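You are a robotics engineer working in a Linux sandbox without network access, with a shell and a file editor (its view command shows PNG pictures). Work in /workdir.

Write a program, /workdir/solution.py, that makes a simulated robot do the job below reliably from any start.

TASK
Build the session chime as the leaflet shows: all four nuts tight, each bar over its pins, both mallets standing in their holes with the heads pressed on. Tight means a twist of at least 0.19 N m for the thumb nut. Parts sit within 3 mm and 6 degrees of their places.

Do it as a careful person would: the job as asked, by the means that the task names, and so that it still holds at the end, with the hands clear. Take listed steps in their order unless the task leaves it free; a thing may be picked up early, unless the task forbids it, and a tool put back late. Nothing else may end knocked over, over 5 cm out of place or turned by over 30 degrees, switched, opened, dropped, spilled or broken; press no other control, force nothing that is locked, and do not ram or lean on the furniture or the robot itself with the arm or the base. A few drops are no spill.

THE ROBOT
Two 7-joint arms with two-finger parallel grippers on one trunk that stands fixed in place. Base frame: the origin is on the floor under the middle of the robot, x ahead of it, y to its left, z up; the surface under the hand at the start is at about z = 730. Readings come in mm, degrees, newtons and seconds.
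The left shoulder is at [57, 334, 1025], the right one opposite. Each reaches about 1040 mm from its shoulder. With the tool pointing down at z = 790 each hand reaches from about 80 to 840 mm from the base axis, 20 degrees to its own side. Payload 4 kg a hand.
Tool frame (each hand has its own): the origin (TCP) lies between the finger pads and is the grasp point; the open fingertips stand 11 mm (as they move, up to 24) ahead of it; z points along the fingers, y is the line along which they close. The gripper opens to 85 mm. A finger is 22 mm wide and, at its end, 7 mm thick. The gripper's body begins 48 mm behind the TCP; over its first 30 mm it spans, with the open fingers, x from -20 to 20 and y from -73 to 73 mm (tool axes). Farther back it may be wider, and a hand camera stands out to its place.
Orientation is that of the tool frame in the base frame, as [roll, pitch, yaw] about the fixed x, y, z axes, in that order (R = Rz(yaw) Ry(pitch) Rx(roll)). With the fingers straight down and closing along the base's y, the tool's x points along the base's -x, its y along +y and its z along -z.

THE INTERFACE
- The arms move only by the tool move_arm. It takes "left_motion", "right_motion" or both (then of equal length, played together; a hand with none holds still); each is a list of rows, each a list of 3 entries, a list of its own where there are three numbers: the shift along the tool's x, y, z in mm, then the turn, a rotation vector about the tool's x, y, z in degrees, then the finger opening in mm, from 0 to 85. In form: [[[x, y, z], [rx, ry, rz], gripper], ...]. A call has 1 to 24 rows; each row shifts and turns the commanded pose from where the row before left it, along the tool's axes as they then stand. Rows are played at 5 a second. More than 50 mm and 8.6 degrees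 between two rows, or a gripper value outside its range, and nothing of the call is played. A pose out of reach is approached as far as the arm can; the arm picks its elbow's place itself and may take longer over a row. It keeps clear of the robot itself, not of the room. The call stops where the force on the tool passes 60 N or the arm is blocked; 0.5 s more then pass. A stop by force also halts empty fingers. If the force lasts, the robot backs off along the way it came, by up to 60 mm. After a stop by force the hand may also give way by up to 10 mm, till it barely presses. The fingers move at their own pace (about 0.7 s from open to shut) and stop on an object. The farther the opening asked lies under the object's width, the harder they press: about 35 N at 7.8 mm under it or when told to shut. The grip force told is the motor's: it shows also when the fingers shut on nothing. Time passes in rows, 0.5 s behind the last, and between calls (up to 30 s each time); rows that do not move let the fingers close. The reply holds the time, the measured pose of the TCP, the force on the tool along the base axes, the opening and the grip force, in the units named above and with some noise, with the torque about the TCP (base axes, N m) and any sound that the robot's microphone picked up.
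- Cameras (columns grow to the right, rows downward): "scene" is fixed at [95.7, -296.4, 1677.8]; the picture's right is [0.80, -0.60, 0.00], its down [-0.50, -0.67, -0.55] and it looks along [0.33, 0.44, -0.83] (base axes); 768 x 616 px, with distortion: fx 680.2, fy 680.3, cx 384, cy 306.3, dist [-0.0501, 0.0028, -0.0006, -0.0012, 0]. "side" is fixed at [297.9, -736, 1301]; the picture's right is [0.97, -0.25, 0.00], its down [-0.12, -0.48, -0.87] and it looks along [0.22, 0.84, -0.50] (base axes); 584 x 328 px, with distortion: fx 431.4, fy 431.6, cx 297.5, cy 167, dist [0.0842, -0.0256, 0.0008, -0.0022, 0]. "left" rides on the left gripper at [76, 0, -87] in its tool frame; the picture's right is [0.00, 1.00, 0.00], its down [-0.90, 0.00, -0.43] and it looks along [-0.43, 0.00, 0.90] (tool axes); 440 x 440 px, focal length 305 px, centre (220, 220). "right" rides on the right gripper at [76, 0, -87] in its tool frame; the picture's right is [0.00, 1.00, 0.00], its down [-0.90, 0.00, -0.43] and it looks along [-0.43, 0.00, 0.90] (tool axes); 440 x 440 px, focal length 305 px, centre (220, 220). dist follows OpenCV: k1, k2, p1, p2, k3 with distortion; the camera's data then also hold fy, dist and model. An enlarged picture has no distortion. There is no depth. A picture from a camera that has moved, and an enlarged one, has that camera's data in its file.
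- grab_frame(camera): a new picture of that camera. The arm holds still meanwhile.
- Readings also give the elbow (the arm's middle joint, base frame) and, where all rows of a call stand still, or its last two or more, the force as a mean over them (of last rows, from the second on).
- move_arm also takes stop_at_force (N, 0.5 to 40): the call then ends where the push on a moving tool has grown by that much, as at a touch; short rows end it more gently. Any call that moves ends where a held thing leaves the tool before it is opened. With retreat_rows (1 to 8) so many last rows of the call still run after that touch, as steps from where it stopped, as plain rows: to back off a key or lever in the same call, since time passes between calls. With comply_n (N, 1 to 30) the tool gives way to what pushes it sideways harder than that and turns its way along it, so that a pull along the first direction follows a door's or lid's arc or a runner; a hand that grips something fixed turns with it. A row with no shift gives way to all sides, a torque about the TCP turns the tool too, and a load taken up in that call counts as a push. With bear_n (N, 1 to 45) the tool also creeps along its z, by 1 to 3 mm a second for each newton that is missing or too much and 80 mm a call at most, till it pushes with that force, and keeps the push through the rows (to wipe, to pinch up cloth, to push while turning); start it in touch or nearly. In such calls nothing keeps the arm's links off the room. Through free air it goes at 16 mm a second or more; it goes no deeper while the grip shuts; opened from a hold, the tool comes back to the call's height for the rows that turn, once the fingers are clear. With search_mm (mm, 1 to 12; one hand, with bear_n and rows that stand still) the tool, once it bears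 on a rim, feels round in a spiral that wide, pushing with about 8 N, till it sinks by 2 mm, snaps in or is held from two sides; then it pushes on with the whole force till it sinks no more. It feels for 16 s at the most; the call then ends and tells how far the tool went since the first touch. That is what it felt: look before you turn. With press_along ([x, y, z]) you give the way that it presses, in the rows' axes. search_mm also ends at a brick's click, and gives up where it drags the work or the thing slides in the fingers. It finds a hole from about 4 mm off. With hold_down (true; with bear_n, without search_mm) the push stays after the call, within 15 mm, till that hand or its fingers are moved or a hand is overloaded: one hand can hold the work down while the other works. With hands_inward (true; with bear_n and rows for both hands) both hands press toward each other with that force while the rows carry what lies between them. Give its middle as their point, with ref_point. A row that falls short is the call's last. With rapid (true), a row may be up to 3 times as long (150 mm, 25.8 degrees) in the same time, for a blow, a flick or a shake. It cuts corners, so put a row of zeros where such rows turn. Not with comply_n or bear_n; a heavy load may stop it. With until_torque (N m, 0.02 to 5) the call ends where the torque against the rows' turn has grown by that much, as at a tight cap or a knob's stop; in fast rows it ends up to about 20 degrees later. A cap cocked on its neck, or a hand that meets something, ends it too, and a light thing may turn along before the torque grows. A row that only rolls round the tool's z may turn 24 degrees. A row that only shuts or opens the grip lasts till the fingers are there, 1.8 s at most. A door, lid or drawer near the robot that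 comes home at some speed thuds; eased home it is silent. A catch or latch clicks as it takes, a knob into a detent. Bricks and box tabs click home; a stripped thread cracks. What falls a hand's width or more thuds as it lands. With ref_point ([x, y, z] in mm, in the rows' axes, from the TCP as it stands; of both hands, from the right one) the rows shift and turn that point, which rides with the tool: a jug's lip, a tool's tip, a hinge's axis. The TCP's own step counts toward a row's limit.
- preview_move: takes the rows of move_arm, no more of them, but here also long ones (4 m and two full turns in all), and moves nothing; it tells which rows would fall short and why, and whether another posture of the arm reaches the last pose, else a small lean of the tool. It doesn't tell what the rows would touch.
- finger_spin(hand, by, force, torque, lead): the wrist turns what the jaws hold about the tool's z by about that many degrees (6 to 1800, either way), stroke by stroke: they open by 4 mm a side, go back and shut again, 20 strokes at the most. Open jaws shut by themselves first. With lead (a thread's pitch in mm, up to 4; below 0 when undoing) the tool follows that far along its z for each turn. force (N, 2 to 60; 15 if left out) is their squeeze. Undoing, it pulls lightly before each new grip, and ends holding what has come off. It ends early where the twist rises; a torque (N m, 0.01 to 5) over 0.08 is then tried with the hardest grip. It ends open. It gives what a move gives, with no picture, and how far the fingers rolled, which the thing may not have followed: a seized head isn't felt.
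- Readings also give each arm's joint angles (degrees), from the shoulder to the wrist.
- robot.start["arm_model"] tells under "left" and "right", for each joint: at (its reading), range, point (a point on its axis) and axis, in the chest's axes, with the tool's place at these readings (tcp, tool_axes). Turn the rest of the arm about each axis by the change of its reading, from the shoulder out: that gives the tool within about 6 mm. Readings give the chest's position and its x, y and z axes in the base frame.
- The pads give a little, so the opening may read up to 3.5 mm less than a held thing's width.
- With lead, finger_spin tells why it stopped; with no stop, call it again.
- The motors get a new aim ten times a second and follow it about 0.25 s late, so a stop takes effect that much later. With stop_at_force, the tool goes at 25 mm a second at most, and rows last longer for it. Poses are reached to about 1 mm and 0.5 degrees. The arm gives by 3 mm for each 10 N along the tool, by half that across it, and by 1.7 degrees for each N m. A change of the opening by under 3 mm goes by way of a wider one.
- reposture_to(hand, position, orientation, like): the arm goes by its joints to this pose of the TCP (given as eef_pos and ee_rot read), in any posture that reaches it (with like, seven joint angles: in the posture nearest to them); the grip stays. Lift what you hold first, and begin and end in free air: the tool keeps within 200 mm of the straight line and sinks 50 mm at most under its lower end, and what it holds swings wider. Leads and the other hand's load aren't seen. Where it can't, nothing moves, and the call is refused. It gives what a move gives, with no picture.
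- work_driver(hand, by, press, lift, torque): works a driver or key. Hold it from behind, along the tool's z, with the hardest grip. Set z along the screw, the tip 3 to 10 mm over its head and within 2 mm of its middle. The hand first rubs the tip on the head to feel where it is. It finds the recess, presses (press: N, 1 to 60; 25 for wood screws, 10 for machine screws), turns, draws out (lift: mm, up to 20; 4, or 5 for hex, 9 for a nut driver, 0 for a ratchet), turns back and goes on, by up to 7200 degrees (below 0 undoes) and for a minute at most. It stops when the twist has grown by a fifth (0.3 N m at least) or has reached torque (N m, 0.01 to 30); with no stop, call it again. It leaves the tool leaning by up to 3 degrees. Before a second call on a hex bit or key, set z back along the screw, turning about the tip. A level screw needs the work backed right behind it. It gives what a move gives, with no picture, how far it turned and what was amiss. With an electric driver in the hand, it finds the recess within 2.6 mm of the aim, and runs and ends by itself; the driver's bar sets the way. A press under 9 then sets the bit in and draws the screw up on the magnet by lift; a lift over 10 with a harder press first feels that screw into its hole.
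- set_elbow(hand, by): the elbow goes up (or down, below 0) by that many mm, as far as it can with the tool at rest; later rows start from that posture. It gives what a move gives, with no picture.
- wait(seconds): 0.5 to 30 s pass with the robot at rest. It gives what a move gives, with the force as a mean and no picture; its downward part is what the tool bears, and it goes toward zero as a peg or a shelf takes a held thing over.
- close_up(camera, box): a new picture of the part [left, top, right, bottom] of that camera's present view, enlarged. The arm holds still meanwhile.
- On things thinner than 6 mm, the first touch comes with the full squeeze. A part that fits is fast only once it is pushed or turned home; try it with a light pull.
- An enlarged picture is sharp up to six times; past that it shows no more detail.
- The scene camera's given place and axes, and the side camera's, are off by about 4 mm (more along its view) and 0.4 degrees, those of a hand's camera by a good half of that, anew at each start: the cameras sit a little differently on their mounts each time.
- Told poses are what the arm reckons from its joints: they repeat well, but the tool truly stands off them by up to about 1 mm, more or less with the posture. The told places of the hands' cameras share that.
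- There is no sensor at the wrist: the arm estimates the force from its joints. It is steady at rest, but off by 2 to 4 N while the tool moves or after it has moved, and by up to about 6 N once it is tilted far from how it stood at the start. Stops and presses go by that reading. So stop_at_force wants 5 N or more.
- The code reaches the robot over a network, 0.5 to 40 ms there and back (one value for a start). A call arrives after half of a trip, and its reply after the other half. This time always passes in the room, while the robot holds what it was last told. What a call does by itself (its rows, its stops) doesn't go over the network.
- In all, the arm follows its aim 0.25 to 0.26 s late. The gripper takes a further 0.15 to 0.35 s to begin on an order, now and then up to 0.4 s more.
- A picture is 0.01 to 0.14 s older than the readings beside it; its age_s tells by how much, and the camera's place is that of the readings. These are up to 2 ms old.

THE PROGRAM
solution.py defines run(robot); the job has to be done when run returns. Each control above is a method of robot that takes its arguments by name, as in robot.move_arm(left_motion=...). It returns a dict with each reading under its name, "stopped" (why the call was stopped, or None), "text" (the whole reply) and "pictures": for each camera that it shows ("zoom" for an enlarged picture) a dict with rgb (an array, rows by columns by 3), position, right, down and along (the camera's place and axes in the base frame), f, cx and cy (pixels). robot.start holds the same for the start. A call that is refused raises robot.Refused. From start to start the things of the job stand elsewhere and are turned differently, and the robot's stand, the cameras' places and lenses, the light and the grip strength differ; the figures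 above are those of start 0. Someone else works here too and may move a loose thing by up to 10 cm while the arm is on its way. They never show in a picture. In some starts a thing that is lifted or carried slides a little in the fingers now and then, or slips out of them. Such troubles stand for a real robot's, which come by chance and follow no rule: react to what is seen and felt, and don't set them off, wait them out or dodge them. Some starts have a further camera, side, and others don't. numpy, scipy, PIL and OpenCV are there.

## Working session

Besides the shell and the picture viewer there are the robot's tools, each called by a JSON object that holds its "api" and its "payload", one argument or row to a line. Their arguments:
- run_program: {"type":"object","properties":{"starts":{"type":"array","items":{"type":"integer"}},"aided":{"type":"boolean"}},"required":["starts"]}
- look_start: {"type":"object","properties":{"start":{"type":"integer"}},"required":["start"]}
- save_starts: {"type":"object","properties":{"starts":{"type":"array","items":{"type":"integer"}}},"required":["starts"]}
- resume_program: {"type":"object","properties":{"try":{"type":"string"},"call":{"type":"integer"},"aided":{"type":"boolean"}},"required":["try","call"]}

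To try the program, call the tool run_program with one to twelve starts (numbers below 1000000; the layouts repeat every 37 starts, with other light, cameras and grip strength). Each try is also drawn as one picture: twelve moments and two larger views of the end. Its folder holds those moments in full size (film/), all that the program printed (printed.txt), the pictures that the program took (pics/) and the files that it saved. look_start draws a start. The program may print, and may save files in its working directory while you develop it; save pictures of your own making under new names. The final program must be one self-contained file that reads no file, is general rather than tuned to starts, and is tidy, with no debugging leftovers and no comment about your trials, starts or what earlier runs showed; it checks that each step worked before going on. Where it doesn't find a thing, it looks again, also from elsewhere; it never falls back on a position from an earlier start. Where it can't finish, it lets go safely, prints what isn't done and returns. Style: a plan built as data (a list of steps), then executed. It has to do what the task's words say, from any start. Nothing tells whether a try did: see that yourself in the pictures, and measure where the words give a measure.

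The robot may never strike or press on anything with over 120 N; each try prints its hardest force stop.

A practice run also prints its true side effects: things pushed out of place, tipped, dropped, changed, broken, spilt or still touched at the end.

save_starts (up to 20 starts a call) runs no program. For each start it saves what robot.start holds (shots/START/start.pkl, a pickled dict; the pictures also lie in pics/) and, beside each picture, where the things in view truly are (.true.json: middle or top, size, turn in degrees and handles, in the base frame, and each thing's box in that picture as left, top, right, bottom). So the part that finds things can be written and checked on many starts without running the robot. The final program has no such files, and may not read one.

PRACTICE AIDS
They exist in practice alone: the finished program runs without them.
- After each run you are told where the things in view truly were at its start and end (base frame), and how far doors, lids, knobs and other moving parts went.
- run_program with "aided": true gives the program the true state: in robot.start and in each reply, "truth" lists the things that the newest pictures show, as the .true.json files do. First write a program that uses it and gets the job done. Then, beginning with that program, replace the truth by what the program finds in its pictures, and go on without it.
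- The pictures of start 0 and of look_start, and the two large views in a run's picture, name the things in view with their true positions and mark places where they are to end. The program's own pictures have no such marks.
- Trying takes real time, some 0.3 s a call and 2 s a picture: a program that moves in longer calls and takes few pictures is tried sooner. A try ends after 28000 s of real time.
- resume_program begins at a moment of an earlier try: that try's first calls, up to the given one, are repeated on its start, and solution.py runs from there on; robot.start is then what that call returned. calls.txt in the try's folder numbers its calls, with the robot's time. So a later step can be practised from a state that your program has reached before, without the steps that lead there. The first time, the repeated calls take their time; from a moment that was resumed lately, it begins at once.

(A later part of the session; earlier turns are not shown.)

```bash
cd /workdir && cat src/a_core.py src/b_vision.py
```

```text
"""Builds the session chime: rails, thumb nuts, bars, mallet sticks and heads.

Lengths are in mm, angles in degrees, poses are 4 x 4 matrices in the base frame.
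"""
import contextlib
import functools
import itertools
import math
from collections import namedtuple

import cv2
import numpy as np
from scipy import ndimage, optimize
from scipy.spatial.transform import Rotation


class Trouble(Exception):
    """A step did not work out; it may be tried again."""


class BoxMoved(Trouble):
    """The box is not where it was last seen."""


class NoWay(Trouble):
    """The hand cannot get to a pose from where it stands."""


def note(*words):
    print(*words)


# ---------------------------------------------------------------- geometry

def vec(*values):
    return np.array(values, float)


UP = vec(0, 0, 1)


def unit(v):
    return v / np.maximum(np.linalg.norm(v, axis=-1, keepdims=True), 1e-9)


def rot(vector):
    return cv2.Rodrigues(np.radians(np.asarray(vector, float)))[0]


def rotvec(R):
    return Rotation.from_matrix(R).as_rotvec(degrees=True)


def frame(position=(0, 0, 0), R=np.eye(3)):
    T = np.eye(4)
    T[:3, :3], T[:3, 3] = R, position
    return T


def flat(x, y, z, yaw=0.0):
    return frame((x, y, z), rot((0, 0, yaw)))


def inv(T):
    return frame(-T[:3, :3].T @ T[:3, 3], T[:3, :3].T)


def apply(T, points):
    return np.asarray(points, float) @ T[:3, :3].T + T[:3, 3]


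def shifted(T, shift):
    return frame(T[:3, 3] + shift, T[:3, :3])


def backed(tool, distance):
    return tool @ frame((0, 0, -distance))


def heading(v):
    return math.degrees(math.atan2(v[1], v[0]))


def direction(angle):
    return vec(math.cos(math.radians(angle)), math.sin(math.radians(angle)), 0)


def wrap(angle, period=360.0):
    return (angle + period / 2) % period - period / 2


def angle_between(a, b):
    return np.degrees(np.arccos(np.clip(unit(a) @ unit(b), -1, 1)))


def swing(a, b):
    """The shortest turn that takes direction a to direction b, as a rotation vector."""
    return unit(np.cross(a, b)) * angle_between(a, b)


def tool_rotation(yaw, tilt=(0, 0, 0)):
    """Fingers down with the camera toward yaw, then tilted by a level rotation vector."""
    return rot(tilt) @ rot((0, 0, yaw)) @ np.diag([1.0, -1.0, -1.0])


def yaw_and_tilt(R):
    tilt = swing(-UP, R[:, 2])
    return heading((rot(tilt).T @ R)[:, 0]), tilt


def lean(toward, angle):
    """The tilt that swings the fingers from straight down toward a heading."""
    return angle * direction(toward - 90)


# ---------------------------------------------------------------- blocks
# Solids are arrays with one row for each block: its middle, half sizes and rotation.

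NOTHING = np.empty((0, 15))


def corners(xs, ys, zs):
    return np.array(list(itertools.product(xs, ys, zs)), float)


def block(xs, ys, zs):
    ends = np.array([xs, ys, zs], float)
    return np.r_[ends.mean(1), np.abs(ends[:, 1] - ends[:, 0]) / 2, np.eye(3).ravel()][None]


def posed(pose, blocks):
    turned = pose[:3, :3] @ blocks[:, 6:].reshape(-1, 3, 3)
    return np.hstack([apply(pose, blocks[:, :3]), blocks[:, 3:6], turned.reshape(-1, 9)])


def block_corners(blocks, margin=0.0):
    signs = corners((-1, 1), (-1, 1), (-1, 1))
    return blocks[:, None, :3] + np.einsum("nij,nkj->nki", blocks[:, 6:].reshape(-1, 3, 3),
                                           signs * (blocks[:, None, 3:6] + margin))


def gap(these, those, enough=40.0):
    """A lower bound of the distance between two solids, negative where they overlap."""
    spread = lambda b: np.einsum("nij,nj->ni", np.abs(b[:, 6:].reshape(-1, 3, 3)), b[:, 3:6])
    apart = np.abs(these[:, None, :3] - those[:, :3]) - spread(these)[:, None] - spread(those)
    i, k = np.nonzero(apart.max(-1) < enough)
    if not len(i):
        return enough
    a, b = these[i], those[k]
    A, B, offset = a[:, 6:].reshape(-1, 3, 3), b[:, 6:].reshape(-1, 3, 3), b[:, :3] - a[:, :3]
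    across = np.abs(A.transpose(0, 2, 1) @ B)
    on_a = np.abs(np.einsum("nij,ni->nj", A, offset)) - a[:, 3:6] - np.einsum("nij,nj->ni", across, b[:, 3:6])
    on_b = np.abs(np.einsum("nij,ni->nj", B, offset)) - b[:, 3:6] - np.einsum("nij,ni->nj", across, a[:, 3:6])
    return min(enough, np.hstack([on_a, on_b, apart[i, k]]).max(1).min())


def shaded(points, eye, blocks):
    """Which of the points a block hides from the eye."""
    middle, size = points.mean(0), np.ptp(points, axis=0).max() + 150
    blocks = blocks[np.linalg.norm(blocks[:, :3] - middle, axis=1) - np.linalg.norm(blocks[:, 3:6], axis=1) < size]
    R, half = blocks[:, 6:].reshape(-1, 3, 3), blocks[:, 3:6] - 0.4
    start = np.einsum("nij,pni->pnj", R, points[:, None] - blocks[:, :3])
    way = np.einsum("nij,pi->pnj", R, eye - points) + 1e-9
    a, b = (-half - start) / way, (half - start) / way
    return (np.maximum(np.minimum(a, b).max(-1), 0.012) < np.maximum(a, b).min(-1)).any(1)


# ---------------------------------------------------------------- arms

ROW_SHIFT, ROW_TURN, CALL_ROWS = 40.0, 8.3, 24
UPPER_ARM, FOREARM, WRIST_TO_TCP = 421.0, 314.5, 309.5
NEAREST, ARM_SPAN, STEEPEST, STRAIGHTEST = 265.0, 728.0, 82.0, 7.0


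class Posture(namedtuple("Posture", "stretch rise bend twist elbow")):
    """stretch: from shoulder to wrist. rise: of the upper arm. bend and twist: of the last two joints."""

    def cramped(self):
        return self.stretch < NEAREST or self.rise > STEEPEST or self.bend < STRAIGHTEST

    def passable(self):
        return NEAREST - 30 < self.stretch < ARM_SPAN + 6 and self.bend > 0


def fingertip(opening):
    """How far the fingertips stand ahead of the TCP."""
    return 24.0 - 57.0 * (0.998 - np.sqrt(1 - (opening / 114.0 - 0.087) ** 2))


class Arm:
    def __init__(self, robot, name):
        self.robot, self.name = robot, name
        start = robot.start
        model = start["arm_model"][name]
        chest = frame(start["chest position"], np.array(start["chest axes"]).T)
        self.shoulder = apply(chest, model["point"][1])
        self.side = 1 if name == "left" else -1
        self.ready = frame((500, 334 * self.side, 1080), tool_rotation(0))
        self.rest = frame((715, 420 * self.side, 1285), tool_rotation(0, lean(0, 60)))
        self.bias, self.sounds = np.zeros(3), ""
        self.read(start)
        self.aim = self.pose.copy()
        self.opening = 85.0
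        self.told_mount = inv(self.pose) @ camera_frame(start["pictures"][name])
        self.focal = start["pictures"][name]["f"]
        self.mount_error = np.eye(4)

    def read(self, reply):
        get = lambda key: np.array(reply[f"{self.name}_{key}"], float)
        self.pose = frame(get("eef_pos") - self.bias,
                          Rotation.from_euler("xyz", get("ee_rot"), degrees=True).as_matrix())
        self.joints, self.force, self.moment = get("joint angles"), get("ft_force"), get("moment")
        self.width, self.elbow = float(get("grip_width")), get("elbow")
        self.stopped, self.text, self.reply = reply["stopped"], reply["text"], reply
        self.sounds += "".join(line for line in self.text.splitlines() if line.startswith("heard"))

    def send(self, control, **arguments):
        try:
            self.read(getattr(self.robot, control)(**arguments))
        except self.robot.Refused as refusal:
            raise Trouble(f"{control} was refused: {refusal}") from refusal

    @property
    def position(self):
        return self.pose[:3, 3]

    def correct(self, error):
        """Takes a measured error out of the arm's readings."""
        self.bias = self.bias + error
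        self.pose, self.aim = shifted(self.pose, -error), shifted(self.aim, -error)

    def resting(self):
        return np.linalg.norm(self.position - self.rest[:3, 3]) < 15

    def posture(self, pose):
        """How the arm stands at the pose with its elbow up."""
        wrist = pose[:3, 3] - WRIST_TO_TCP * pose[:3, 2] - self.shoulder
        stretch, out = math.hypot(*wrist), direction(heading(wrist))
        spread = (UPPER_ARM ** 2 + stretch ** 2 - FOREARM ** 2) / (2 * UPPER_ARM * stretch)
        rise = math.asin(wrist[2] / stretch) + math.acos(min(spread, 1))
        elbow = UPPER_ARM * (math.cos(rise) * out + math.sin(rise) * UP)
        x, y, z = (wrist - elbow) @ pose[:3, :3]
        inward = pose[:3, :3] @ vec(y, -x, 0) @ vec(-out[1], out[0], 0)
        hinge = vec(y, -x, 0) * np.sign(inward)
        return Posture(stretch, math.degrees(rise), math.degrees(math.atan2(inward, z)),
                       math.degrees(math.atan2(hinge[0], -hinge[1])), self.shoulder + elbow)

    def reaches(self, pose, margin=0.0):
        posture = self.posture(pose)
        return posture.stretch < ARM_SPAN - margin and posture.bend < 110 and not posture.cramped()

    def azimuth(self, point):
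        return heading(point - self.shoulder)

    def twist(self, pose):
        return self.posture(pose).twist

    def present_twist(self, pose):
        """The twist at a pose on the present way, which may lie past half a turn."""
        if abs(wrap(self.twist(pose) - self.twist(self.pose))) > 20:
            return self.twist(pose)
        by_joint = -self.side * self.joints[6]
        return by_joint + wrap(self.twist(pose) - by_joint)

    def path(self, start, goal, step=ROW_SHIFT):
        """Poses on the straight line to the goal; the wrist turns through the middle of its range."""
        (yaw0, tilt0), (yaw1, tilt1) = yaw_and_tilt(start[:3, :3]), yaw_and_tilt(goal[:3, :3])
        turn = wrap(yaw1 - yaw0)
        if abs(turn) > 20:
            turn += 360 * round((self.twist(goal) - self.present_twist(start) - turn) / 360)
        shift = goal[:3, 3] - start[:3, 3]
        count = int(np.ceil(max(1e-3, np.linalg.norm(shift) / step,
                                np.hypot(turn, np.linalg.norm(tilt1 - tilt0)) / (ROW_TURN - 0.3))))
        return [frame(start[:3, 3] + s * shift, tool_rotation(yaw0 + s * turn, tilt0 + s * (tilt1 - tilt0)))
                for s in np.arange(1, count + 1) / count]

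    def rows(self, poses):
        rows, last = [], self.aim
        for pose in poses:
            step = inv(last) @ pose
            rows.append([step[:3, 3].tolist(), rotvec(step[:3, :3]).tolist(), float(self.opening)])
            last = pose
        return rows

    def play(self, poses, **options):
        """Sends the poses as rows; False if the motion was stopped on the way."""
        for first in range(0, len(poses), CALL_ROWS):
            part = poses[first:first + CALL_ROWS]
            self.send("move_arm", **{f"{self.name}_motion": self.rows(part)}, **options)
            self.aim = self.pose.copy() if self.stopped or "commanded pose" in self.text else part[-1]
            trace(self, options)
            if self.stopped or "out of reach" in self.text and first + CALL_ROWS < len(poses):
                return False
        return True

    def route(self, goals, step=ROW_SHIFT):
        poses, last = [], self.aim
        for goal in goals:
            poses += self.path(last, goal, step)[:-1] + [goal, goal]
            last = goal
        return poses

    def come_to(self, poses):
        """Plays the poses in free air and lets the hand come to rest at the last."""
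        arrived = self.play(poses + [poses[-1]])
        off = inv(poses[-1]) @ self.pose
        distance, turn = np.linalg.norm(off[:3, 3]), rotvec(off[:3, :3])
        if not arrived or distance > 8 or np.linalg.norm(turn) > 3:
            log("SHORT", show(off), extra(self.text))  # dev
            self.aim = self.pose.copy()
            raise Trouble(f"the {self.name} arm did not get there ({self.stopped or 'out of reach'})")
        self.aim = self.aim @ frame((0.9 if distance > 1.2 else 0.4) * off[:3, 3], rot(0.4 * turn))

    def go(self, *goals, opening=None, step=ROW_SHIFT):
        if opening is not None:
            self.opening = opening
        self.come_to(self.route(goals, step))

    def settle(self, goal, points, tolerance=0.45):
        """Goes to the goal and corrects till the points, given in the tool's frame, stand over their places."""
        self.go(goal, step=15)
        for attempt in range(6):
            miss = (apply(goal, points) - apply(self.pose, points))
            turn = rotvec(goal[:3, :3] @ self.pose[:3, :3].T)
            askew = attempt < 3 and abs(turn[2]) > 0.3 and np.linalg.norm(miss[0, :2] - miss[-1, :2]) > 2 * tolerance
            if np.linalg.norm(miss.mean(0)[:2]) < tolerance and not askew:
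                return
            aim = frame(self.aim[:3, 3] + 0.8 * miss.mean(0), rot(0.8 * turn[2] * askew * UP) @ self.aim[:3, :3])
            self.come_to([shifted(aim, 2 * UP), aim, aim])

    def feel(self, shift, force=7.0, step=2.0):
        """Moves slowly by the shift; True if the hand touched something on the way."""
        goal = shifted(self.aim, shift)
        return not self.play(self.route([goal], step), stop_at_force=force)

    def close_in(self, goal):
        """Advances along the tool's axis to the goal's depth, or to just short of a touch near it."""
        short = lambda: (goal[:3, 3] - self.position) @ goal[:3, 2]
        for _ in range(3):
            if short() > 0.7 and self.feel(short() * goal[:3, 2], step=3):
                if short() > 2.5:
                    raise Trouble("the fingers met something on the way in")
                self.go(backed(self.aim, 1.2))
                return

    def grip(self, opening):
        self.opening = opening
        self.play([self.aim])

    def call(self, control, **arguments):
        self.send(control, hand=self.name, **arguments)
        self.aim = self.pose.copy()
        trace(self, control)

    def raise_elbow(self):
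        top = self.posture(self.pose).elbow
        if np.linalg.norm(top - self.elbow) > 70:
            self.call("set_elbow", by=float(top[2] - self.elbow[2] + 10))

    def reposture(self, pose):
        """Goes to the pose by the joints, into the posture with the elbow up and the wrist unwound."""
        angles = Rotation.from_matrix(pose[:3, :3]).as_euler("xyz", degrees=True)
        self.call("reposture_to", position=(pose[:3, 3] + self.bias).tolist(), orientation=angles.tolist(),
                  like=[0, 20, 0, 80, 0, 80, 0])

    def unwind(self):
        """Brings an arm that has got into an awkward posture back to the usual one."""
        _, shoulder, swivel, _, forearm, wrist, _ = self.joints
        if min(shoulder, wrist) < 0 or max(abs(swivel), abs(forearm)) > 110:
            self.play(self.path(self.aim, frame((*self.position[:2], 1080), self.aim[:3, :3])))
            self.reposture(self.ready)

    def camera(self, pose=None):
        return (self.pose if pose is None else pose) @ self.told_mount @ self.mount_error

    def look(self, points=None, margin=8.0):
        """A picture from the hand's camera, enlarged round the points if any are given."""
        box = None
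        if points is not None:
            seen = apply(inv(self.camera()), np.atleast_2d(points))
            depth = np.maximum(seen[:, 2:], 20)
            pixels = np.clip(220 + self.focal * seen[:, :2] / depth, 0, 440)
            low, high = pixels.min(0), pixels.max(0)
            half = int(np.clip((high - low).max() / 2 + self.focal * margin / depth.mean(), 37, 220))
            u, v = np.clip(np.round((low + high) / 2).astype(int), half, 440 - half).tolist()
            box = [u - half, v - half, u + half, v + half] if half < 200 else None
        if box:
            picture = self.robot.close_up(camera=self.name, box=box)["pictures"]["zoom"]
        else:
            picture = self.robot.grab_frame(camera=self.name)["pictures"][self.name]
        return View(picture, self)


def camera_frame(picture):
    R = np.column_stack([picture["right"], picture["down"], picture["along"]])
    return frame(picture["position"], Rotation.from_matrix(R).as_matrix())


# ---------------------------------------------------------------- pictures

# Lightness, and two axes of hue that count more than it does.
CONTRASTS = np.float32([[0.333, 0.333, 0.333], [0.816, -0.816, 0], [0.471, 0.471, -0.943]])


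class View:
    """One picture of a hand's camera, with what is needed to measure in it."""

    def __init__(self, picture, arm):
        self.picture, self.rgb, self.arm = picture, picture["rgb"], arm
        self.f, self.centre = picture["f"], vec(picture["cx"], picture["cy"]) - 0.5
        self.tool = frame(arm.position, camera_frame(picture)[:3, :3] @ arm.told_mount[:3, :3].T)
        self.told, self.opening = self.tool @ arm.told_mount, arm.width
        self.tone = np.log(self.rgb.astype(np.float32) + 14)
        self.slopes = {}
        self.masks = {}

    @property
    def camera(self):
        return self.told @ self.arm.mount_error

    def project(self, points, camera=None):
        seen = apply(inv(self.camera if camera is None else camera), points)
        return self.centre + self.f * seen[..., :2] / np.maximum(seen[..., 2:], 5)

    def rays(self, pixels):
        flat_rays = (np.asarray(pixels, float) - self.centre) / self.f
        return np.concatenate([flat_rays, np.ones_like(flat_rays[..., :1])], -1) @ self.camera[:3, :3].T

    def on_level(self, pixels, z):
        rays, eye = self.rays(pixels), self.camera[:3, 3]
        return eye + rays * (z - eye[2]) / np.minimum(rays[..., 2:], -1e-3)

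    def scale(self, point):
        """Pixels to a millimetre at that point."""
        return self.f / max(apply(inv(self.camera), point)[2], 20)

    def clear(self):
        """Where the picture is not covered by the hand's own fingers."""
        if "hand" not in self.masks:
            mask = np.ones(self.rgb.shape[:2], np.uint8)
            for solid in finger_solids(self.opening):
                self.blank(mask, apply(self.tool, solid))
            mask[:2], mask[-2:], mask[:, :2], mask[:, -2:] = 0, 0, 0, 0
            self.masks["hand"] = mask
        return self.masks["hand"]

    def blank(self, mask, points):
        hull = cv2.convexHull(np.clip(self.project(points), -9000, 9000).astype(np.int32))
        cv2.fillConvexPoly(mask, hull, 0)

    def sees(self, pixels):
        return sample(self.clear(), pixels, cv2.INTER_NEAREST) > 0

    def edge_strength(self, pixels, normals, signs, blur):
        """How sharply the colour steps across each pixel along its normal.

        Where signs is 1, only a step to a lighter tone counts.
        """
        blur = round(blur, 1)
        if blur not in self.slopes:
            smooth = cv2.GaussianBlur(self.tone @ CONTRASTS.T, (0, 0), blur)
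            self.slopes[blur] = [cv2.Sobel(smooth, cv2.CV_32F, *order, scale=0.32 * np.hypot(blur, 0.9))
                                 for order in ((1, 0), (0, 1))]
        gx, gy = (sample(slope, pixels) for slope in self.slopes[blur])
        nx, ny = normals[..., :1], normals[..., 1:]
        across, along = gx * nx + gy * ny, gy * nx - gx * ny
        size = lambda g: np.sqrt(np.einsum("...k,...k->...", g, g))
        strength = np.maximum(size(across) - 0.7 * size(along), 0)
        return strength * ((signs == 0) | (across[..., 0] > 0))


def sample(image, pixels, way=cv2.INTER_LINEAR):
    pixels = np.asarray(pixels, np.float32)
    shape, count = pixels.shape[:-1], pixels.size // 2
    grid = np.zeros((count // 1024 + 1, 1024, 2), np.float32)
    grid.reshape(-1, 2)[:count] = pixels.reshape(-1, 2)
    values = cv2.remap(image, grid, None, way, borderMode=cv2.BORDER_CONSTANT)
    return values.reshape(-1, *image.shape[2:])[:count].reshape(shape + image.shape[2:])


def finger_solids(opening):
    """Convex pieces, a little oversize, that enclose the gripper as its camera sees it."""
    tip, half = fingertip(opening), opening / 2
    solids = [corners((-22, 22), (-45, 45), (-70, -44))]
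    for side in (-1, 1):
        y = lambda *values: [side * (half + v) for v in values]
        solids.append(corners((-12, 12), y(-1, 8), (tip + 1.5, tip - 40)))
        solids.append(corners((-9, 9), y(0, 16), (tip - 6, tip - 45)))
        solids.append(np.vstack([corners((-15, 15), y(0, 27), (tip - 37, tip - 58)),
                                 corners((-21, 21), (side * 8, side * 75), (-50, -70))]))
    return solids


# ---------------------------------------------------------------- edge models
# A model is a function of the eye's place in the part's frame. It returns the part's visible
# edges, one row for each sample: point, direction across the edge, sign and weight.

def edge_rows(points, across, sign, weight):
    rows = np.empty((len(points), 8))
    rows[:, :3], rows[:, 3:6], rows[:, 6], rows[:, 7] = points, across, sign, weight
    return rows


def line(a, b, sign=0, weight=1.0, gap=4.0):
    a, b = np.asarray(a, float), np.asarray(b, float)
    count = max(2, int(np.linalg.norm(b - a) / gap))
    return edge_rows(a + np.outer((np.arange(count) + 0.5) / count, b - a), unit(b - a), sign, weight)


def ring(x, y, z, radius, sign=0, weight=1.0, count=20):
    """A level circle; with sign 1 it is darker inside, with -1 lighter."""
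    t = (np.arange(count) + 0.5) * 2 * np.pi / count
    out = np.column_stack([np.cos(t), np.sin(t), 0 * t])
    return edge_rows(vec(x, y, z) + radius * out, np.cross(UP, out) * (sign or 1), abs(sign), weight)


def near_half(rows, eye):
    centre = rows[:, :3].mean(0)
    out = rows[:, :3] - centre
    return rows[((eye - rows[:, :3]) * out).sum(1) > 0.25 * np.linalg.norm(out[0]) * np.linalg.norm((eye - centre)[:2])]


def flanks(x, y, z0, z1, radius, eye, sign=0, weight=1.0, gap=2.0):
    """The two outline edges of an upright cylinder."""
    toward = (eye - (x, y, 0))[:2]
    distance = np.linalg.norm(toward)
    if distance < 3 * radius:
        return np.empty((0, 8))
    rows = []
    for side in (-1, 1):
        foot = vec(x, y, 0) + radius * direction(heading(toward) + side * np.degrees(np.arccos(radius / distance)))
        ends = (foot + z0 * UP, foot + z1 * UP)[::side]
        rows.append(line(*ends, sign, weight, gap))
    return np.vstack(rows)


def outline(x0, x1, y0, y1, z, sign=0, weight=1.0, gap=4.0):
    points = [(x0, y0, z), (x1, y0, z), (x1, y1, z), (x0, y1, z)]
    return np.vstack([line(points[i], points[(i + 1) % 4], sign, weight, gap / (1 + i % 2)) for i in range(4)])


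def skirt(x0, x1, y0, y1, z, eye, weight=0.5, gap=4.0):
    """The lower edges of those sides of a block that face the eye."""
    rows = outline(x0, x1, y0, y1, z, 0, weight, gap)
    out, sight = np.cross(rows[:, 3:6], UP), unit(eye - rows[:, :3])
    return rows[(out * sight).sum(1) > 0.12]


def lathed(drums, rings):
    """The model of a turned part. drums: radius, bottom, top and the weight of the flanks."""
    rings, (radii, bottoms, tops, _) = np.vstack(rings), np.array(drums, float).T

    def edges(eye):
        rows = np.vstack([rings] + [flanks(0, 0, low + 1, high - 1, radius, eye, 0, weight, max(1.5, (high - low) / 20))
                                    for radius, low, high, weight in drums])
        way = rows[:, None, :3] + unit(eye - rows[:, None, :3]) * vec(1.5, 3, 6, 9, 13, 18)[:, None]
        radius, z = np.hypot(way[..., :1], way[..., 1:2]), way[..., 2:]
        return rows[~((radius < radii - 0.2) & (z > bottoms) & (z < tops)).any((1, 2))]
    return edges


def turned(model, pose):
    """The model as seen from the frame in which it has that pose."""
    def edges(eye):
        rows = model(apply(inv(pose), eye)).copy()
        rows[:, :3], rows[:, 3:6] = apply(pose, rows[:, :3]), rows[:, 3:6] @ pose[:3, :3].T
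        return rows
    return edges


# ---------------------------------------------------------------- fitting

def nudged(pose, change):
    return pose @ frame(change[:3], rot(change[3:]))


def visible_edges(view, model, pose, hidden=()):
    """The model's samples in the picture: rows, pixels and the normals there."""
    rows = model(apply(inv(pose), view.camera[:3, 3]))
    points = apply(pose, rows[:, :3])
    pixels = view.project(points)
    tangents = unit(view.project(points + 0.2 * rows[:, 3:6] @ pose[:3, :3].T) - pixels)
    keep = view.sees(pixels) & (apply(inv(view.camera), points)[:, 2] > 20)
    if len(hidden) and keep.any():
        keep[keep] = ~shaded(points[keep], view.camera[:3, 3], hidden)
    return rows[keep], pixels[keep], np.column_stack([-tangents[keep, 1], tangents[keep, 0]])


def saturate(strength):
    return strength ** 2 / (strength ** 2 + 0.09 ** 2)


def pixel_motion(view, pose, points):
    """How the points' pixels move with each of the pose's six freedoms."""
    base = view.project(apply(pose, points))
    return np.stack([(view.project(apply(nudged(pose, 0.01 * e), points)) - base) / 0.01 for e in np.eye(6)], -1)


def sweep(views, model, pose, spans, step, hidden=()):
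    """The best pose on a grid of shifts and turns; spans gives the reach of each freedom."""
    levers = np.sqrt((model(vec(0, 0, 1000))[:, :3] ** 2 @ (1 - np.eye(3))).max(0))
    steps = np.r_[step, step, step, np.degrees(step / levers)]
    grid = np.array(list(itertools.product(*[np.arange(-round(span / s), round(span / s) + 1) * s
                                             for span, s in zip(spans, steps)])))
    total = np.zeros(len(grid))
    for view in views:
        rows, pixels, normals = visible_edges(view, model, pose, hidden)
        if len(rows) < 4:
            continue
        some = slice(None, None, max(1, min(len(rows) * len(grid) // 400000, len(rows) // 45)))
        rows, pixels, normals = rows[some], pixels[some], normals[some]
        motion = np.float32(pixel_motion(view, pose, rows[:, :3]).reshape(-1, 6).T)
        blur = np.clip(0.45 * step * view.scale(pose[:3, 3]), 0.8, 4)
        for first in range(0, len(grid), 2000):
            moved = np.float32(pixels) + (np.float32(grid[first:first + 2000]) @ motion).reshape(-1, len(rows), 2)
            strength = view.edge_strength(moved, np.float32(normals), rows[:, 6], blur)
            total[first:first + 2000] += saturate(strength) @ rows[:, 7] * some.step
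    return nudged(pose, grid[np.argmax(total)])


def edge_offsets(view, rows, pixels, normals, reach):
    """How far along its normal the picture's edge lies from each sample, and how clear it is."""
    steps = np.arange(-np.ceil(2 * reach) - 1, np.ceil(2 * reach) + 2) / 2
    tangents = np.column_stack([normals[:, 1], -normals[:, 0]])
    spots = pixels[:, None] + steps[:, None] * normals[:, None]
    profile = sum(view.edge_strength(spots + k * tangents[:, None], normals[:, None], rows[:, 6:7], 0.9)
                  for k in (-1, 0, 1)) / 3
    left, middle, right = profile[:, :-2], profile[:, 1:-1], profile[:, 2:]
    merit = np.sqrt(middle) * (middle >= left) * (middle > right) * np.exp(-(steps[1:-1] / reach) ** 2)
    best = (np.arange(len(rows)), merit.argmax(1))
    bend = np.minimum(left[best] - 2 * middle[best] + right[best], -1e-9)
    offsets = steps[1:-1][best[1]] + np.clip(0.25 * (left[best] - right[best]) / bend, -0.3, 0.3)
    return offsets, saturate(middle[best]) * (merit[best] > 0)


def refine(views, model, pose, loose, reach=1.5, hidden=(), start=None):
    """Moves the pose, from the start if one is given, till the model's edges lie on those in the pictures.

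    loose tells how far each freedom may plausibly be off. Returns the pose and the share
    of the visible edges that were found where the model has them.
    """
    loose, share = np.maximum(np.asarray(loose, float), 1e-4), 0.0
    lead = np.eye(4) if start is None else inv(pose) @ start
    change = np.r_[lead[:3, 3], rotvec(lead[:3, :3])]
    for width in reach * vec(1, 1, 0.6, 0.4, 0.3, 0.3):
        H, g = np.diag(loose ** -2), -change * loose ** -2
        found = count = 0.0
        for view in views:
            now = nudged(pose, change)
            rows, pixels, normals = visible_edges(view, model, now, hidden)
            if len(rows) < 4:
                continue
            span = max(1.6, width * view.scale(now[:3, 3]))
            offsets, clarity = edge_offsets(view, rows, pixels, normals, span)
            J = np.einsum("nak,na->nk", pixel_motion(view, now, rows[:, :3]), normals)
            weights = rows[:, 7] * clarity / (1 + (offsets / (0.5 * span)) ** 2)
            H, g = H + (J.T * weights) @ J, g + (J.T * weights) @ offsets
            found += (rows[:, 7] * clarity * (np.abs(offsets) < 0.7 * span)).sum()
            count += rows[:, 7].sum()
        change += np.linalg.solve(H, g)
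        share = found / max(count, 25)
    return nudged(pose, change), share


def fit(views, model, pose, spans, step, loose, hidden=()):
    return refine(views, model, pose, loose, 1.5 * step, hidden, sweep(views, model, pose, spans, step, hidden))
```

```bash
cd /workdir && cat src/c_parts.py src/d_find.py
```

```text
# ---------------------------------------------------------------- the kit
# Each part's frame lies in the middle of its top face, x along its length.

TABLE, RACK_HEIGHT, STAND_HEIGHT, STICK_FOOT = 730.0, 14.0, 31.0, 6.0
BOX_HEIGHT, STUD_HEIGHT, HOLE_DEPTH = 36.0, 20.0, 24.0
STUDS = [(x, side * y) for side in (1, -1) for x, y in ((-164.3, 43.4), (127.2, 27.8))]
MALLET_HOLES = [(168.4, 30.0), (168.4, -30.0)]
RAIL_HEIGHT, RAIL_HOLE, FELT, PIN_PITCH, PIN_HEIGHT = 12.0, 146.0, 1.5, 36.0, 15.0
BAR_HEIGHT, BAR_HOLE = 6.0, 0.2765
NUT_HEIGHT, HEAD_HEIGHT, STICK_LENGTH, TENON = 15.0, 22.0, 147.0, 12.0
LEAFLET_WIDTH, LEAFLET_HEIGHT, LEAFLET_LEAN = 420.6, 300.0, 30.0
PAD_OPENING = 40.0
TABLE_TOP = block((150, 1300), (-1000, 1000), (TABLE - 40, TABLE))


def stud_edges(x, y, eye, lowest=2.0):
    return np.vstack([ring(x, y, STUD_HEIGHT, 2.0, count=14), flanks(x, y, lowest, STUD_HEIGHT - 2, 3.05, eye)])


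def box_edges(eye):
    rim = outline(-186.2, 186.2, -61.7, 61.7, -0.5, weight=0.6)
    far = (np.cross(rim[:, 3:6], UP) * (eye - rim[:, :3])).sum(1) < 0
    rim[~far, 7] = 0.15
    rows = [rim, outline(-144.2, 106.9, -15.9, 15.9, 0, weight=0.1),
            skirt(-186.2, 186.2, -61.7, 61.7, 0.5 - BOX_HEIGHT, eye, 0.15)]
    rows += [ring(x, y, 0, 6.7, 1, count=28) for x, y in MALLET_HOLES]
    return np.vstack(rows + [stud_edges(x, y, eye) for x, y in STUDS])


def rail_edges(eye):
    rows = [outline(-160, 160, -9.9, 9.9, 0, weight=0.7), outline(-124, 124, -5, 5, FELT, 1),
            skirt(-160, 160, -9.9, 9.9, -RAIL_HEIGHT, eye, 0.3)]
    rows += [ring(x, 0, 0, 3.4, 1) for x in (-RAIL_HOLE, RAIL_HOLE)]
    for x in PIN_PITCH * np.arange(-3, 4):
        rows += [ring(x, 0, PIN_HEIGHT + 0.3, 1.2, weight=0.6, count=10), flanks(x, 0, 3, 11, 2.5, eye),
                 near_half(ring(x, 0, FELT, 2.5, count=12), eye)]
    return np.vstack(rows)


def bar_edges(length):
    def edges(eye):
        x = length / 2
        return np.vstack([outline(-x, x, -11, 11, 0), skirt(-x, x, -11, 11, -BAR_HEIGHT, eye, 0.3)]
                         + [ring(side * BAR_HOLE * length, 0, 0, 3.25, 1) for side in (-1, 1)])
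    return edges


nut_edges = lathed([(12.5, -10, 0, 0.5), (7.25, -NUT_HEIGHT, -9, 0.5)],
                   [ring(0, 0, 0, 11.8, count=36), ring(0, 0, 0, 3.3, 1, 1.5), ring(0, 0, -10, 12.5, 0, 0.6, 36),
                    ring(0, 0, -NUT_HEIGHT, 7.25, count=24), ring(0, 0, -NUT_HEIGHT, 4.1, 0, 0.7)])
head_edges = lathed([(11.8, -17, 0, 0), (13.3, -13, -5, 0.6), (9, -HEAD_HEIGHT, 0, 0)],
                    [ring(0, 0, 0, 11.8, count=36), ring(0, 0, -15.3, 12.85, 0, 0.6, 36),
                     ring(0, 0, -HEAD_HEIGHT, 9, count=36), ring(0, 0, -HEAD_HEIGHT, 3.3, 1)])
stick_edges = lathed([(3, -TENON, -2, 1), (4.45, -74.4, -TENON, 1), (5.45, -STICK_LENGTH, -74.4, 1)],
                     [ring(0, 0, 0, 2.0, count=14), ring(0, 0, -TENON, 4.45, weight=0.5),
                      ring(0, 0, -74.4, 5.45, count=24), ring(0, 0, -STICK_LENGTH, 5.0, count=24)])


def leaflet_edges(eye):
    """The leaflet's frame lies in the middle of its lower edge; it leans toward x."""
    side, top = vec(0, LEAFLET_WIDTH / 2, 0), rot((0, LEAFLET_LEAN, 0)) @ UP * 0.8 * LEAFLET_HEIGHT
    return np.vstack([line(-side, side), line(-side, top - side), line(side, top + side)])


def pad_edges(eye):
    """The light side faces of the finger pads, in the tool's frame, at PAD_OPENING."""
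    rows = []
    for side in (-1, 1):
        rows += [line((11, side * y, -13), (11, side * y, 18), gap=1.5) for y in (21.68, 26.64)]
        rows += [line((11, side * 22, z), (11, side * 26.3, z), gap=0.6) for z in (-14.15, 19.7)]
    return np.vstack(rows)


# Colours are lightness, redness and yellowness as seen against the table's. A colour test
# gives about 1 for the part and 0 for the table.

def coloured(*colour):
    size = lambda c: np.linalg.norm(c * vec(0.12, 1, 1), axis=-1)
    return lambda seen: 1 - size(seen - vec(*colour)) / size(vec(*colour))


def walnut(seen):
    tint = cv2.GaussianBlur(seen, (0, 0), 2) @ vec(0, 1.5, -1)
    return np.minimum(tint / 0.13, 3 - tint / 0.13) * (seen[..., 1] > -0.06)


def black(seen):
    return seen[..., 0] / -1.1


def felt_on_wood(seen):
    dark_line = cv2.morphologyEx(seen[..., 0], cv2.MORPH_BLACKHAT, np.ones((11, 11), np.uint8))
    return np.minimum(dark_line / 0.8, cv2.dilate(seen[..., 2], np.ones((7, 7), np.uint8)) / 0.14)


def paper(seen):
    return np.maximum(coloured(0.2, -0.1, -0.22)(seen), (0.3 * seen[..., 0] - seen[..., 2]) / 0.25)


def brass(seen):
    return np.maximum(coloured(0.2, 0.07, 0.57)(seen), seen[..., 0] / 0.6)


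class Kind:
    """A sort of part: its looks, its bulk and how it is gripped.

    The pads centre on the waist and the fingertips reach to the depth; both count from the top.
    The mouths are the points underneath that have to meet their pins or holes.
    It counts as seen where the share of its edges that a picture shows is at least sure.
    """

    def __init__(self, name, edges, size, colour, sure, waist=0.0, depth=0.0, grip=None, holes=0.0, upper=()):
        self.name, self.edges, self.colour, self.sure = name, edges, colour, sure
        self.waist, self.depth = waist, depth
        self.length, self.width, self.height = size
        self.grip = grip or self.width
        self.round = self.length == self.width
        x, y = self.length / 2, self.width / 2
        self.solid = np.vstack([block((-x, x), (-y, y), (-self.height, 0)), *upper])
        self.corners = block_corners(self.solid[:1])[0]
        self.mouths = corners((-holes, holes), (0,), (-self.height,))
        band = min(waist, depth - waist)
        self.band, self.flanks = 2 * band, corners((0,), (-self.grip / 2, self.grip / 2), np.linspace(-band, band, 25) - waist)


BAR_COLOURS = {"red": (-0.28, 0.81, 0.32), "orange": (-0.2, 0.51, 1.03), "yellow": (0.08, 0.04, 0.94),
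               "green": (-0.46, -0.86, 0.06), "blue": (-0.26, -0.49, -1.07), "purple": (-0.09, 0.28, -0.66),
               "pink": (0.24, 0.39, -0.19)}
BARS = [Kind(f"{name} bar", bar_edges(150 - 7 * i), (150 - 7 * i, 22, BAR_HEIGHT), coloured(*colour), 0.6, 3, 6,
             holes=BAR_HOLE * (150 - 7 * i))
        for i, (name, colour) in enumerate(BAR_COLOURS.items())]
BOX = Kind("box", box_edges, (372.4, 123.4, BOX_HEIGHT), walnut, 0.3,
           upper=[block((x - 3, x + 3), (y - 3, y + 3), (0, STUD_HEIGHT)) for x, y in STUDS])
RAIL = Kind("rail", rail_edges, (320, 20, RAIL_HEIGHT), felt_on_wood, 0.62, 4.75, 9.5, holes=RAIL_HOLE,
            upper=[block((x - 2.5, x + 2.5), (-2.5, 2.5), (0, PIN_HEIGHT)) for x in PIN_PITCH * np.arange(-3, 4)])
NUT = Kind("nut", nut_edges, (25, 25, NUT_HEIGHT), brass, 0.5, 5, 11)
STICK = Kind("stick", stick_edges, (11, 11, STICK_LENGTH), black, 0.5, 26, 44, 8.7)
HEAD = Kind("head", head_edges, (26.6, 26.6, HEAD_HEIGHT), coloured(0.3, -0.1, -0.24), 0.33, 9, 18)
KIT = {RAIL: 2, NUT: 4, **dict.fromkeys(BARS, 1), STICK: 2, HEAD: 2}


class Part:
    def __init__(self, kind, pose, strayed=False):
        self.kind, self.pose, self.strayed = kind, pose, strayed

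    @property
    def solid(self):
        return posed(self.pose, self.kind.solid)

    @property
    def middle(self):
        return apply(self.pose, (0, 0, -self.kind.height / 2))

    @property
    def on_table(self):
        """Whether it lies the right way up on the table itself."""
        return self.pose[2, 2] > 0.99 and self.pose[2, 3] < TABLE + self.kind.height + 3

    @property
    def floor(self):
        """The lowest that the fingertips may go beside it."""
        lowest = apply(self.pose, self.kind.corners)[:, 2].min()
        return TABLE if lowest < TABLE + (RACK_HEIGHT + 3 if self.kind in BARS else 2) else lowest


# ---------------------------------------------------------------- the hand camera's mount

def traced(view, model, pose):
    """The model's edge points, with the pixels, normals and weights that the picture gives for them."""
    rows, pixels, normals = visible_edges(view, model, pose)
    span = max(1.6, 0.4 * view.scale(apply(pose, rows[:, :3].mean(0))))
    offsets, clarity = edge_offsets(view, rows, pixels, normals, span)
    weights = rows[:, 7] * clarity / (1 + (2 * offsets / span) ** 2)
    return rows[:, :3], pixels + offsets[:, None] * normals, normals, np.sqrt(weights)


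def fit_mount(arm, pad_view, box_views, box):
    """Corrects the camera's mount by the pads and by pairs of a view and the box's pose in it.

    Returns the box's pose that agrees with them all.
    """
    pad_view.masks["hand"] = np.pad(np.ones((434, 434), np.uint8), 3)
    pads, _ = fit([pad_view], pad_edges, pad_view.tool, (5, 5, 5, 0, 0, 0), 0.5, (3, 3, 3, 0.3, 0.3, 0.3))
    sights = [(pad_view, traced(pad_view, pad_edges, pads))]
    sights += [(view, traced(view, box_edges, pose)) for view, pose in box_views]
    # The unknowns: the mount, the box, and for each picture how far the arm stood off its reading.
    loose = np.array([[2.5] * 3 + [0.25] * 3, [20, 20, 1.5, 0.02, 0.02, 5], [0.1] * 3 + [0.01] * 3]
                     + [[0.3] * 3 + [0.05] * 3] * len(box_views))

    def misfit(unknowns):
        mount, shift, *wobbles = unknowns.reshape(-1, 6) * loose
        errors = [unknowns]
        for (view, (points, pixels, normals, weights)), wobble in zip(sights, wobbles):
            points = apply(view.tool if view is pad_view else nudged(box, shift), points)
            seen = view.project(points, nudged(view.told, mount + wobble))
            errors.append(weights * ((seen - pixels) * normals).sum(1))
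        return np.concatenate(errors)

    mount, shift = (optimize.least_squares(misfit, np.zeros(loose.size), method="lm").x.reshape(-1, 6) * loose)[:2]
    arm.mount_error = nudged(np.eye(4), mount)
    return nudged(box, shift)


def supports(parts):
    """The rack under the bars and the stand round the sticks."""
    blocks = [NOTHING]
    for part in parts:
        if part.kind in BARS and part.pose[2, 3] > TABLE + RACK_HEIGHT:
            for x in BAR_HOLE * part.kind.length * vec(-1, 1):
                blocks.append(posed(part.pose, block((x - 7, x + 7), (-44, 44), (-BAR_HEIGHT - RACK_HEIGHT, -BAR_HEIGHT))))
                blocks.append(posed(part.pose, block((x - 2.5, x + 2.5), (-2.5, 2.5), (-BAR_HEIGHT, 3))))
    sticks = [part.pose[:3, 3] for part in parts if part.kind is STICK]
    for a, b in zip(sticks, sticks[::-1]):
        blocks.append(posed(flat(*a[:2], TABLE, heading(b - a)), block((-27, 27), (-26, 26), (0, STAND_HEIGHT))))
    return np.vstack(blocks)


# ---------------------------------------------------------------- finding things

WORK_AREA = (180, 1100, -620, 700)
CELL = 2.0
OPPONENT = np.array([[1 / 3, 1 / 3, 1 / 3], [1, -1, 0], [0.5, 0.5, -1]], np.float32)


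def table_tone(view):
    points = corners(np.arange(220, 950, 8), np.arange(-520, 520, 8), (TABLE,))
    pixels = view.project(points)
    tones = sample(view.tone, pixels)[view.sees(pixels)]
    return np.median(tones if len(tones) > 50 else view.tone.reshape(-1, 3), axis=0)


class Chart:
    """A top view of one level, fused from several pictures."""

    def __init__(self, views, area, level):
        x, y = np.meshgrid(np.arange(*area[:2], CELL), np.arange(*area[2:], CELL))
        self.points, self.origin = np.dstack([x, y, 0 * x + level]), vec(area[0], area[2])
        layers = []
        for view in views:
            pixels = view.project(self.points)
            colour = (sample(view.tone, pixels) - table_tone(view)) @ OPPONENT.T
            layers.append(np.where(view.sees(pixels)[..., None], colour, np.inf).astype(np.float32))
        layers = np.array(layers)
        layers.sort(axis=0)
        count = np.isfinite(layers).sum(0)
        middle = [np.take_along_axis(layers, np.maximum(count - k, 0)[None] // 2, 0)[0] for k in (0, 1)]
        self.seen = count[..., 0] > 0
        self.colour = cv2.GaussianBlur(np.where(count > 0, (middle[0] + middle[1]) / 2, 0), (0, 0), 0.7)
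        light, red, yellow = np.moveaxis(self.colour, -1, 0)
        busy = cv2.blur(np.abs(light - cv2.blur(light, (7, 7))), (5, 5))
        self.odd = (np.hypot(1.5 * red, yellow - 0.14 * light) > 0.17) | (light < -0.95) | (busy > 0.09)

    def bare_round(self, point, radius):
        """The share of bare table on a circle."""
        circle = apply(frame(point), ring(0, 0, 0, radius)[:, :3])
        return sample(np.float32(self.seen & ~self.odd), (circle[:, :2] - self.origin) / CELL).mean()

    def cover(self, mask, points, margin=0.0):
        """Marks the cells within the margin of the points' outline."""
        hull = cv2.convexHull(np.round((points[:, :2] - self.origin) / CELL).astype(np.int32))
        cv2.fillConvexPoly(mask, hull, 1)
        cv2.polylines(mask, [hull], True, 1, max(1, int(2 * margin / CELL)))

    def patches(self, test, length, width, yaws, sides, count):
        """Where an oblong that passes the colour test stands out against its sides: pairs of contrast and pose."""
        like, reach = np.float32(np.clip(test(self.colour), 0, 1)), np.hypot(length, width) // (2 * CELL) + 1
        x, y = np.meshgrid(*[np.arange(-reach, reach + 1) * CELL] * 2)
        best, turn = np.zeros(like.shape, np.float32), np.zeros(like.shape)
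        for yaw in yaws:
            c, s, _ = direction(yaw)
            inside = np.float32((abs(c * x + s * y) < length / 2) & (abs(c * y - s * x) < width / 2))
            mean = cv2.filter2D(like, -1, inside / inside.sum(), borderType=cv2.BORDER_CONSTANT)
            beside = [np.roll(mean, np.round(-1.25 * width / CELL * direction(yaw + side)[:2]).astype(int), (1, 0))
                      for side in sides]
            contrast = mean - np.max(beside, axis=0)
            turn[contrast > best] = yaw
            best = np.maximum(best, contrast)
        places = []
        while len(places) < count and best.max() > 0.04:
            cell = np.unravel_index(best.argmax(), best.shape)
            places.append((float(best[cell]), flat(*self.points[cell], turn[cell])))
            offset = np.abs(apply(inv(places[-1][1]), self.points))
            best[(offset[..., 0] < max(0.6 * length, 20)) & (offset[..., 1] < max(0.6 * width, 20))] = 0
        return places

    def proposals(self, kind, count):
        if kind.round:
            return self.patches(kind.colour, 0.8 * kind.width, 0.8 * kind.width, [0], range(0, 360, 45), count)
        length, width, step = {RAIL: (248, 9, 2), BOX: (372, 123, 5)}.get(kind, (kind.length, kind.width, 7.5))
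        return self.patches(kind.colour, length, width, np.arange(0, 180, step), (-90, 90), count)


def views_of(views, point, count=4):
    """The pictures that show the point largest."""
    showing = [view for view in views if view.sees(view.project(point[None]))[0]]
    return sorted(showing, key=lambda view: -view.scale(point))[:count]


def match(views, part, reach, step=1.0, hidden=()):
    """Fits a part whose height and tilt are known, within reach of its pose."""
    kind, standing = part.kind, part.kind.round and abs(part.pose[2, 2]) > 0.97
    level = flat(*part.middle, heading(part.pose[:, 0]))
    attitude = inv(level) @ part.pose
    turn = 0 if standing else min(np.degrees(2 * reach / max(kind.length, kind.height)), 15)
    level, share = fit(views, turned(kind.edges, attitude), level, (reach, reach, 0, 0, 0, turn), step,
                       (reach, reach, 0.25, 0, 0, turn), hidden)
    return level @ attitude, share


def resting_heights(kind):
    """The heights at which the top of such a part may be found."""
    raised = [STICK_FOOT] if kind is STICK else [0, RACK_HEIGHT] if kind in BARS else [0]
    return [TABLE + kind.height + height for height in raised]


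def find_box(views):
    """The box's pose; which end is which is left open."""
    fits = []
    for _, place in Chart(views, WORK_AREA, TABLE + BOX_HEIGHT).proposals(BOX, 2):
        for flip in (0, 180):
            near = views_of(views, place[:3, 3], 5)
            pose = sweep(near, box_edges, place @ flat(0, 0, 0, flip), (60, 28, 0, 0, 0, 8), 4)
            fits.append(match(near, Part(BOX, pose), 8, 2))
    return max(fits, key=lambda fit: fit[1], default=(None, 0))


def find_parts(views, area, wanted, taken):
    """Looks for as many parts of each kind as are wanted, except inside the blocks that are taken."""
    low = Chart(views, area, TABLE + 15)
    sightings = []
    for kind, count in wanted.items():
        chart = Chart(views, area, TABLE + STAND_HEIGHT + 4) if kind is STICK else low
        for contrast, place in chart.proposals(kind, count + (1 if kind in BARS else 12 if kind is STICK else 6)):
            near = views_of(views, place[:3, 3])
            stand = posed(flat(*place[:2, 3], TABLE), block((-20, 20), (-20, 20), (0, STAND_HEIGHT * (kind is STICK))))
            reach, step = (12, 2) if kind is RAIL else (6, 1.5)
            fits = [match(near, Part(kind, flat(*place[:2, 3], top, heading(place[:, 0]))), reach, step, stand)
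                    for top in resting_heights(kind)]
            pose, share = max(fits, key=lambda fit: fit[1])
            alone = 0.6 + 0.4 * low.bare_round(pose[:3, 3], 29) if kind in (NUT, HEAD) else 1
            sightings.append((share * alone * contrast ** 0.3, Part(kind, pose)))
    parts = []
    for merit, part in sorted(sightings, key=lambda sighting: -sighting[0]):
        others = np.vstack([taken] + [other.solid for other in parts])
        missing = wanted[part.kind] - sum(other.kind is part.kind for other in parts)
        if merit > 0.3 and missing and gap(posed(part.pose, block((-4, 4), (-4, 4), (-20, 20))), others) > 0:
            parts.append(part)
            part.merit = merit  # dev
    find_parts.all = sightings  # dev
    return parts, low


def glimpses(views, area, kind, known):
    """Places, the likeliest first, where a part may lie that is none of the known ones."""
    places = []
    for level in TABLE + vec(8, 24, 42, 58):
        chart = Chart(views, area, level)
        places += chart.proposals(kind, 8 if kind.round else 3)
        if kind is STICK:
            places += chart.patches(black, 70, 10, np.arange(0, 180, 10), (-90, 90), 4)
    alike = [part.middle for part in known if part.kind is kind or kind.round and part.kind.round]
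    chosen = []
    for contrast, place in sorted(places, key=lambda pair: -pair[0]):
        if all(np.linalg.norm((place[:3, 3] - other)[:2]) > 18 for other in alike):
            alike.append(place[:3, 3])
            chosen.append(place)
            log("glimpse %.2f" % contrast, show(place))  # dev
    return chosen


def attitudes(kind):
    """The ways in which a fallen part may lie, as poses round the middle of what was glimpsed; and the spans to search."""
    middle = frame((0, 0, kind.height * (0.75 if kind is STICK else 0.5)))
    if kind is STICK:
        turns, spans = [(0, yaw) for yaw in (0,)] + [(tilt, yaw) for tilt in (60, 75, 90) for yaw in (0, 180)], (14, 6, 14, 0, 7, 7)
        return [flat(0, 0, 0, yaw) @ frame(R=rot((0, tilt, 0))) @ middle for tilt, yaw in turns], spans
    if kind.round:
        turns = [(0, 0), (180, 0)] + [(tilt, yaw) for tilt in (40, 90) for yaw in range(0, 360, 15)]
        return [flat(0, 0, 0, yaw) @ frame(R=rot((0, tilt, 0))) @ middle for tilt, yaw in turns], (8, 8, 12, 0, 0, 0)
    pitches, rolls = ((0, -7, 7), (0, -35, 35, -90, 90)) if kind is RAIL else ((0, -14, 14, -28, 28), (0, -35, 35, 90))
    spans = (18, 6, 12, 0, 3.5, 2) if kind is RAIL else (12, 6, 12, 0, 7, 5)
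    return [frame(R=rot((0, pitch, 0)) @ rot((roll, 0, 0))) @ middle for pitch in pitches for roll in rolls], spans


def locate(views, kind, place, solids):
    """The part as it lies, any way up, near the place; and the share of its edges found."""
    (poses, spans), fits = attitudes(kind), []
    step = 2 if kind in (NUT, HEAD) else 3
    for attitude in poses:
        model = turned(kind.edges, attitude)
        level = sweep(views, model, place, spans, step, solids)
        level, share = refine(views, model, level, (5, 5, 5, 15, 15, 15), 1.5 * step, solids)
        fits.append((level @ attitude, share))
    found = []
    for pose, _ in sorted(fits, key=lambda fit: -fit[1])[:4]:
        pose, share = refine(views, kind.edges, pose, (2, 2, 2, 5, 5, 0 if kind.round else 2), 1.5, solids)
        part = Part(kind, pose, strayed=True)
        if kind in (NUT, HEAD) and abs(pose[2, 2]) > 0.985:
            stand = frame(part.middle, rot((0, 0 if pose[2, 2] > 0 else 180, 0))) @ frame((0, 0, kind.height / 2))
            part.pose, share = refine(views, kind.edges, stand, (2, 2, 2, 0, 0, 0), 1.5, solids)
        found.append((part, share * lies_free(part, solids)))
    return max(found, key=lambda fit: fit[1])


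def lies_free(part, solids):
    """Whether the part rests on something and does not stick in it."""
    solids, core = np.vstack([solids, TABLE_TOP]), part.solid[:1]
    core[:, 3:6] *= 0.3
    return gap(part.solid, solids) < 5 and gap(core, solids) > -1


def find_leaflet(views, chart):
    half, fits = LEAFLET_WIDTH / 2, []
    for _, place in chart.patches(paper, LEAFLET_WIDTH, 40, range(81, 100, 3), [90], 7):
        guess = flat(*apply(place, (0, 20, 0))[:2], TABLE + 4, heading(place[:, 0]) - 90)
        pose = sweep(views, leaflet_edges, guess, (25, 35, 0, 0, 0, 3), 3)
        fits.append(refine(views, leaflet_edges, pose, (5, 5, 1, 0, 0, 2), 4))
    pose, share = max(fits, key=lambda fit: fit[1], default=(None, 0))
    if share < 0.5:
        return NOTHING
    board = block((0, 5), (-half, half), (0, LEAFLET_HEIGHT))
    foot = block((0, 200), (-half, half), (-4, 6))
    return np.vstack([posed(pose @ frame(R=rot((0, LEAFLET_LEAN, 0))), board), posed(pose, foot)])


def find_clutter(views, chart, known):
    """Blocks round whatever is neither table nor known, and the points of bare table."""
    odd = chart.odd & chart.seen
    explained = np.zeros(odd.shape, np.uint8)
    for points in block_corners(known):
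        tall = points[:, 2].max() > TABLE + 200
        seen = [view.on_level(view.project(points), chart.points[0, 0, 2]) for view in views] if tall else []
        for outline_points in [points] + [np.clip(shadow, -3000, 3000) for shadow in seen]:
            chart.cover(explained, outline_points, 16)
    clutter = ndimage.binary_closing(odd, np.ones((3, 3))) & (explained == 0) & (chart.points[..., 0] > 290)
    clutter = ndimage.binary_opening(clutter, np.ones((8, 8)))
    labels, count = ndimage.label(clutter)
    large = np.bincount(labels.ravel()) * CELL ** 2 > 110 ** 2
    blocks, tile = [NOTHING], 16
    for i, k in itertools.product(range(0, odd.shape[0], tile), range(0, odd.shape[1], tile)):
        here = labels[i:i + tile, k:k + tile]
        if here.any():
            points = chart.points[i:i + tile, k:k + tile][here > 0]
            low, high = points.min(0) - 3, points.max(0) + 3
            blocks.append(block((low[0], high[0]), (low[1], high[1]), (TABLE, TABLE + (330 if large[here.max()] else 105))))
    free = chart.seen & ~ndimage.binary_opening(odd & (explained == 0), np.ones((5, 5)))
    return np.vstack(blocks), chart.points[ndimage.distance_transform_edt(np.pad(free, 1))[1:-1, 1:-1] * CELL > 45]
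```

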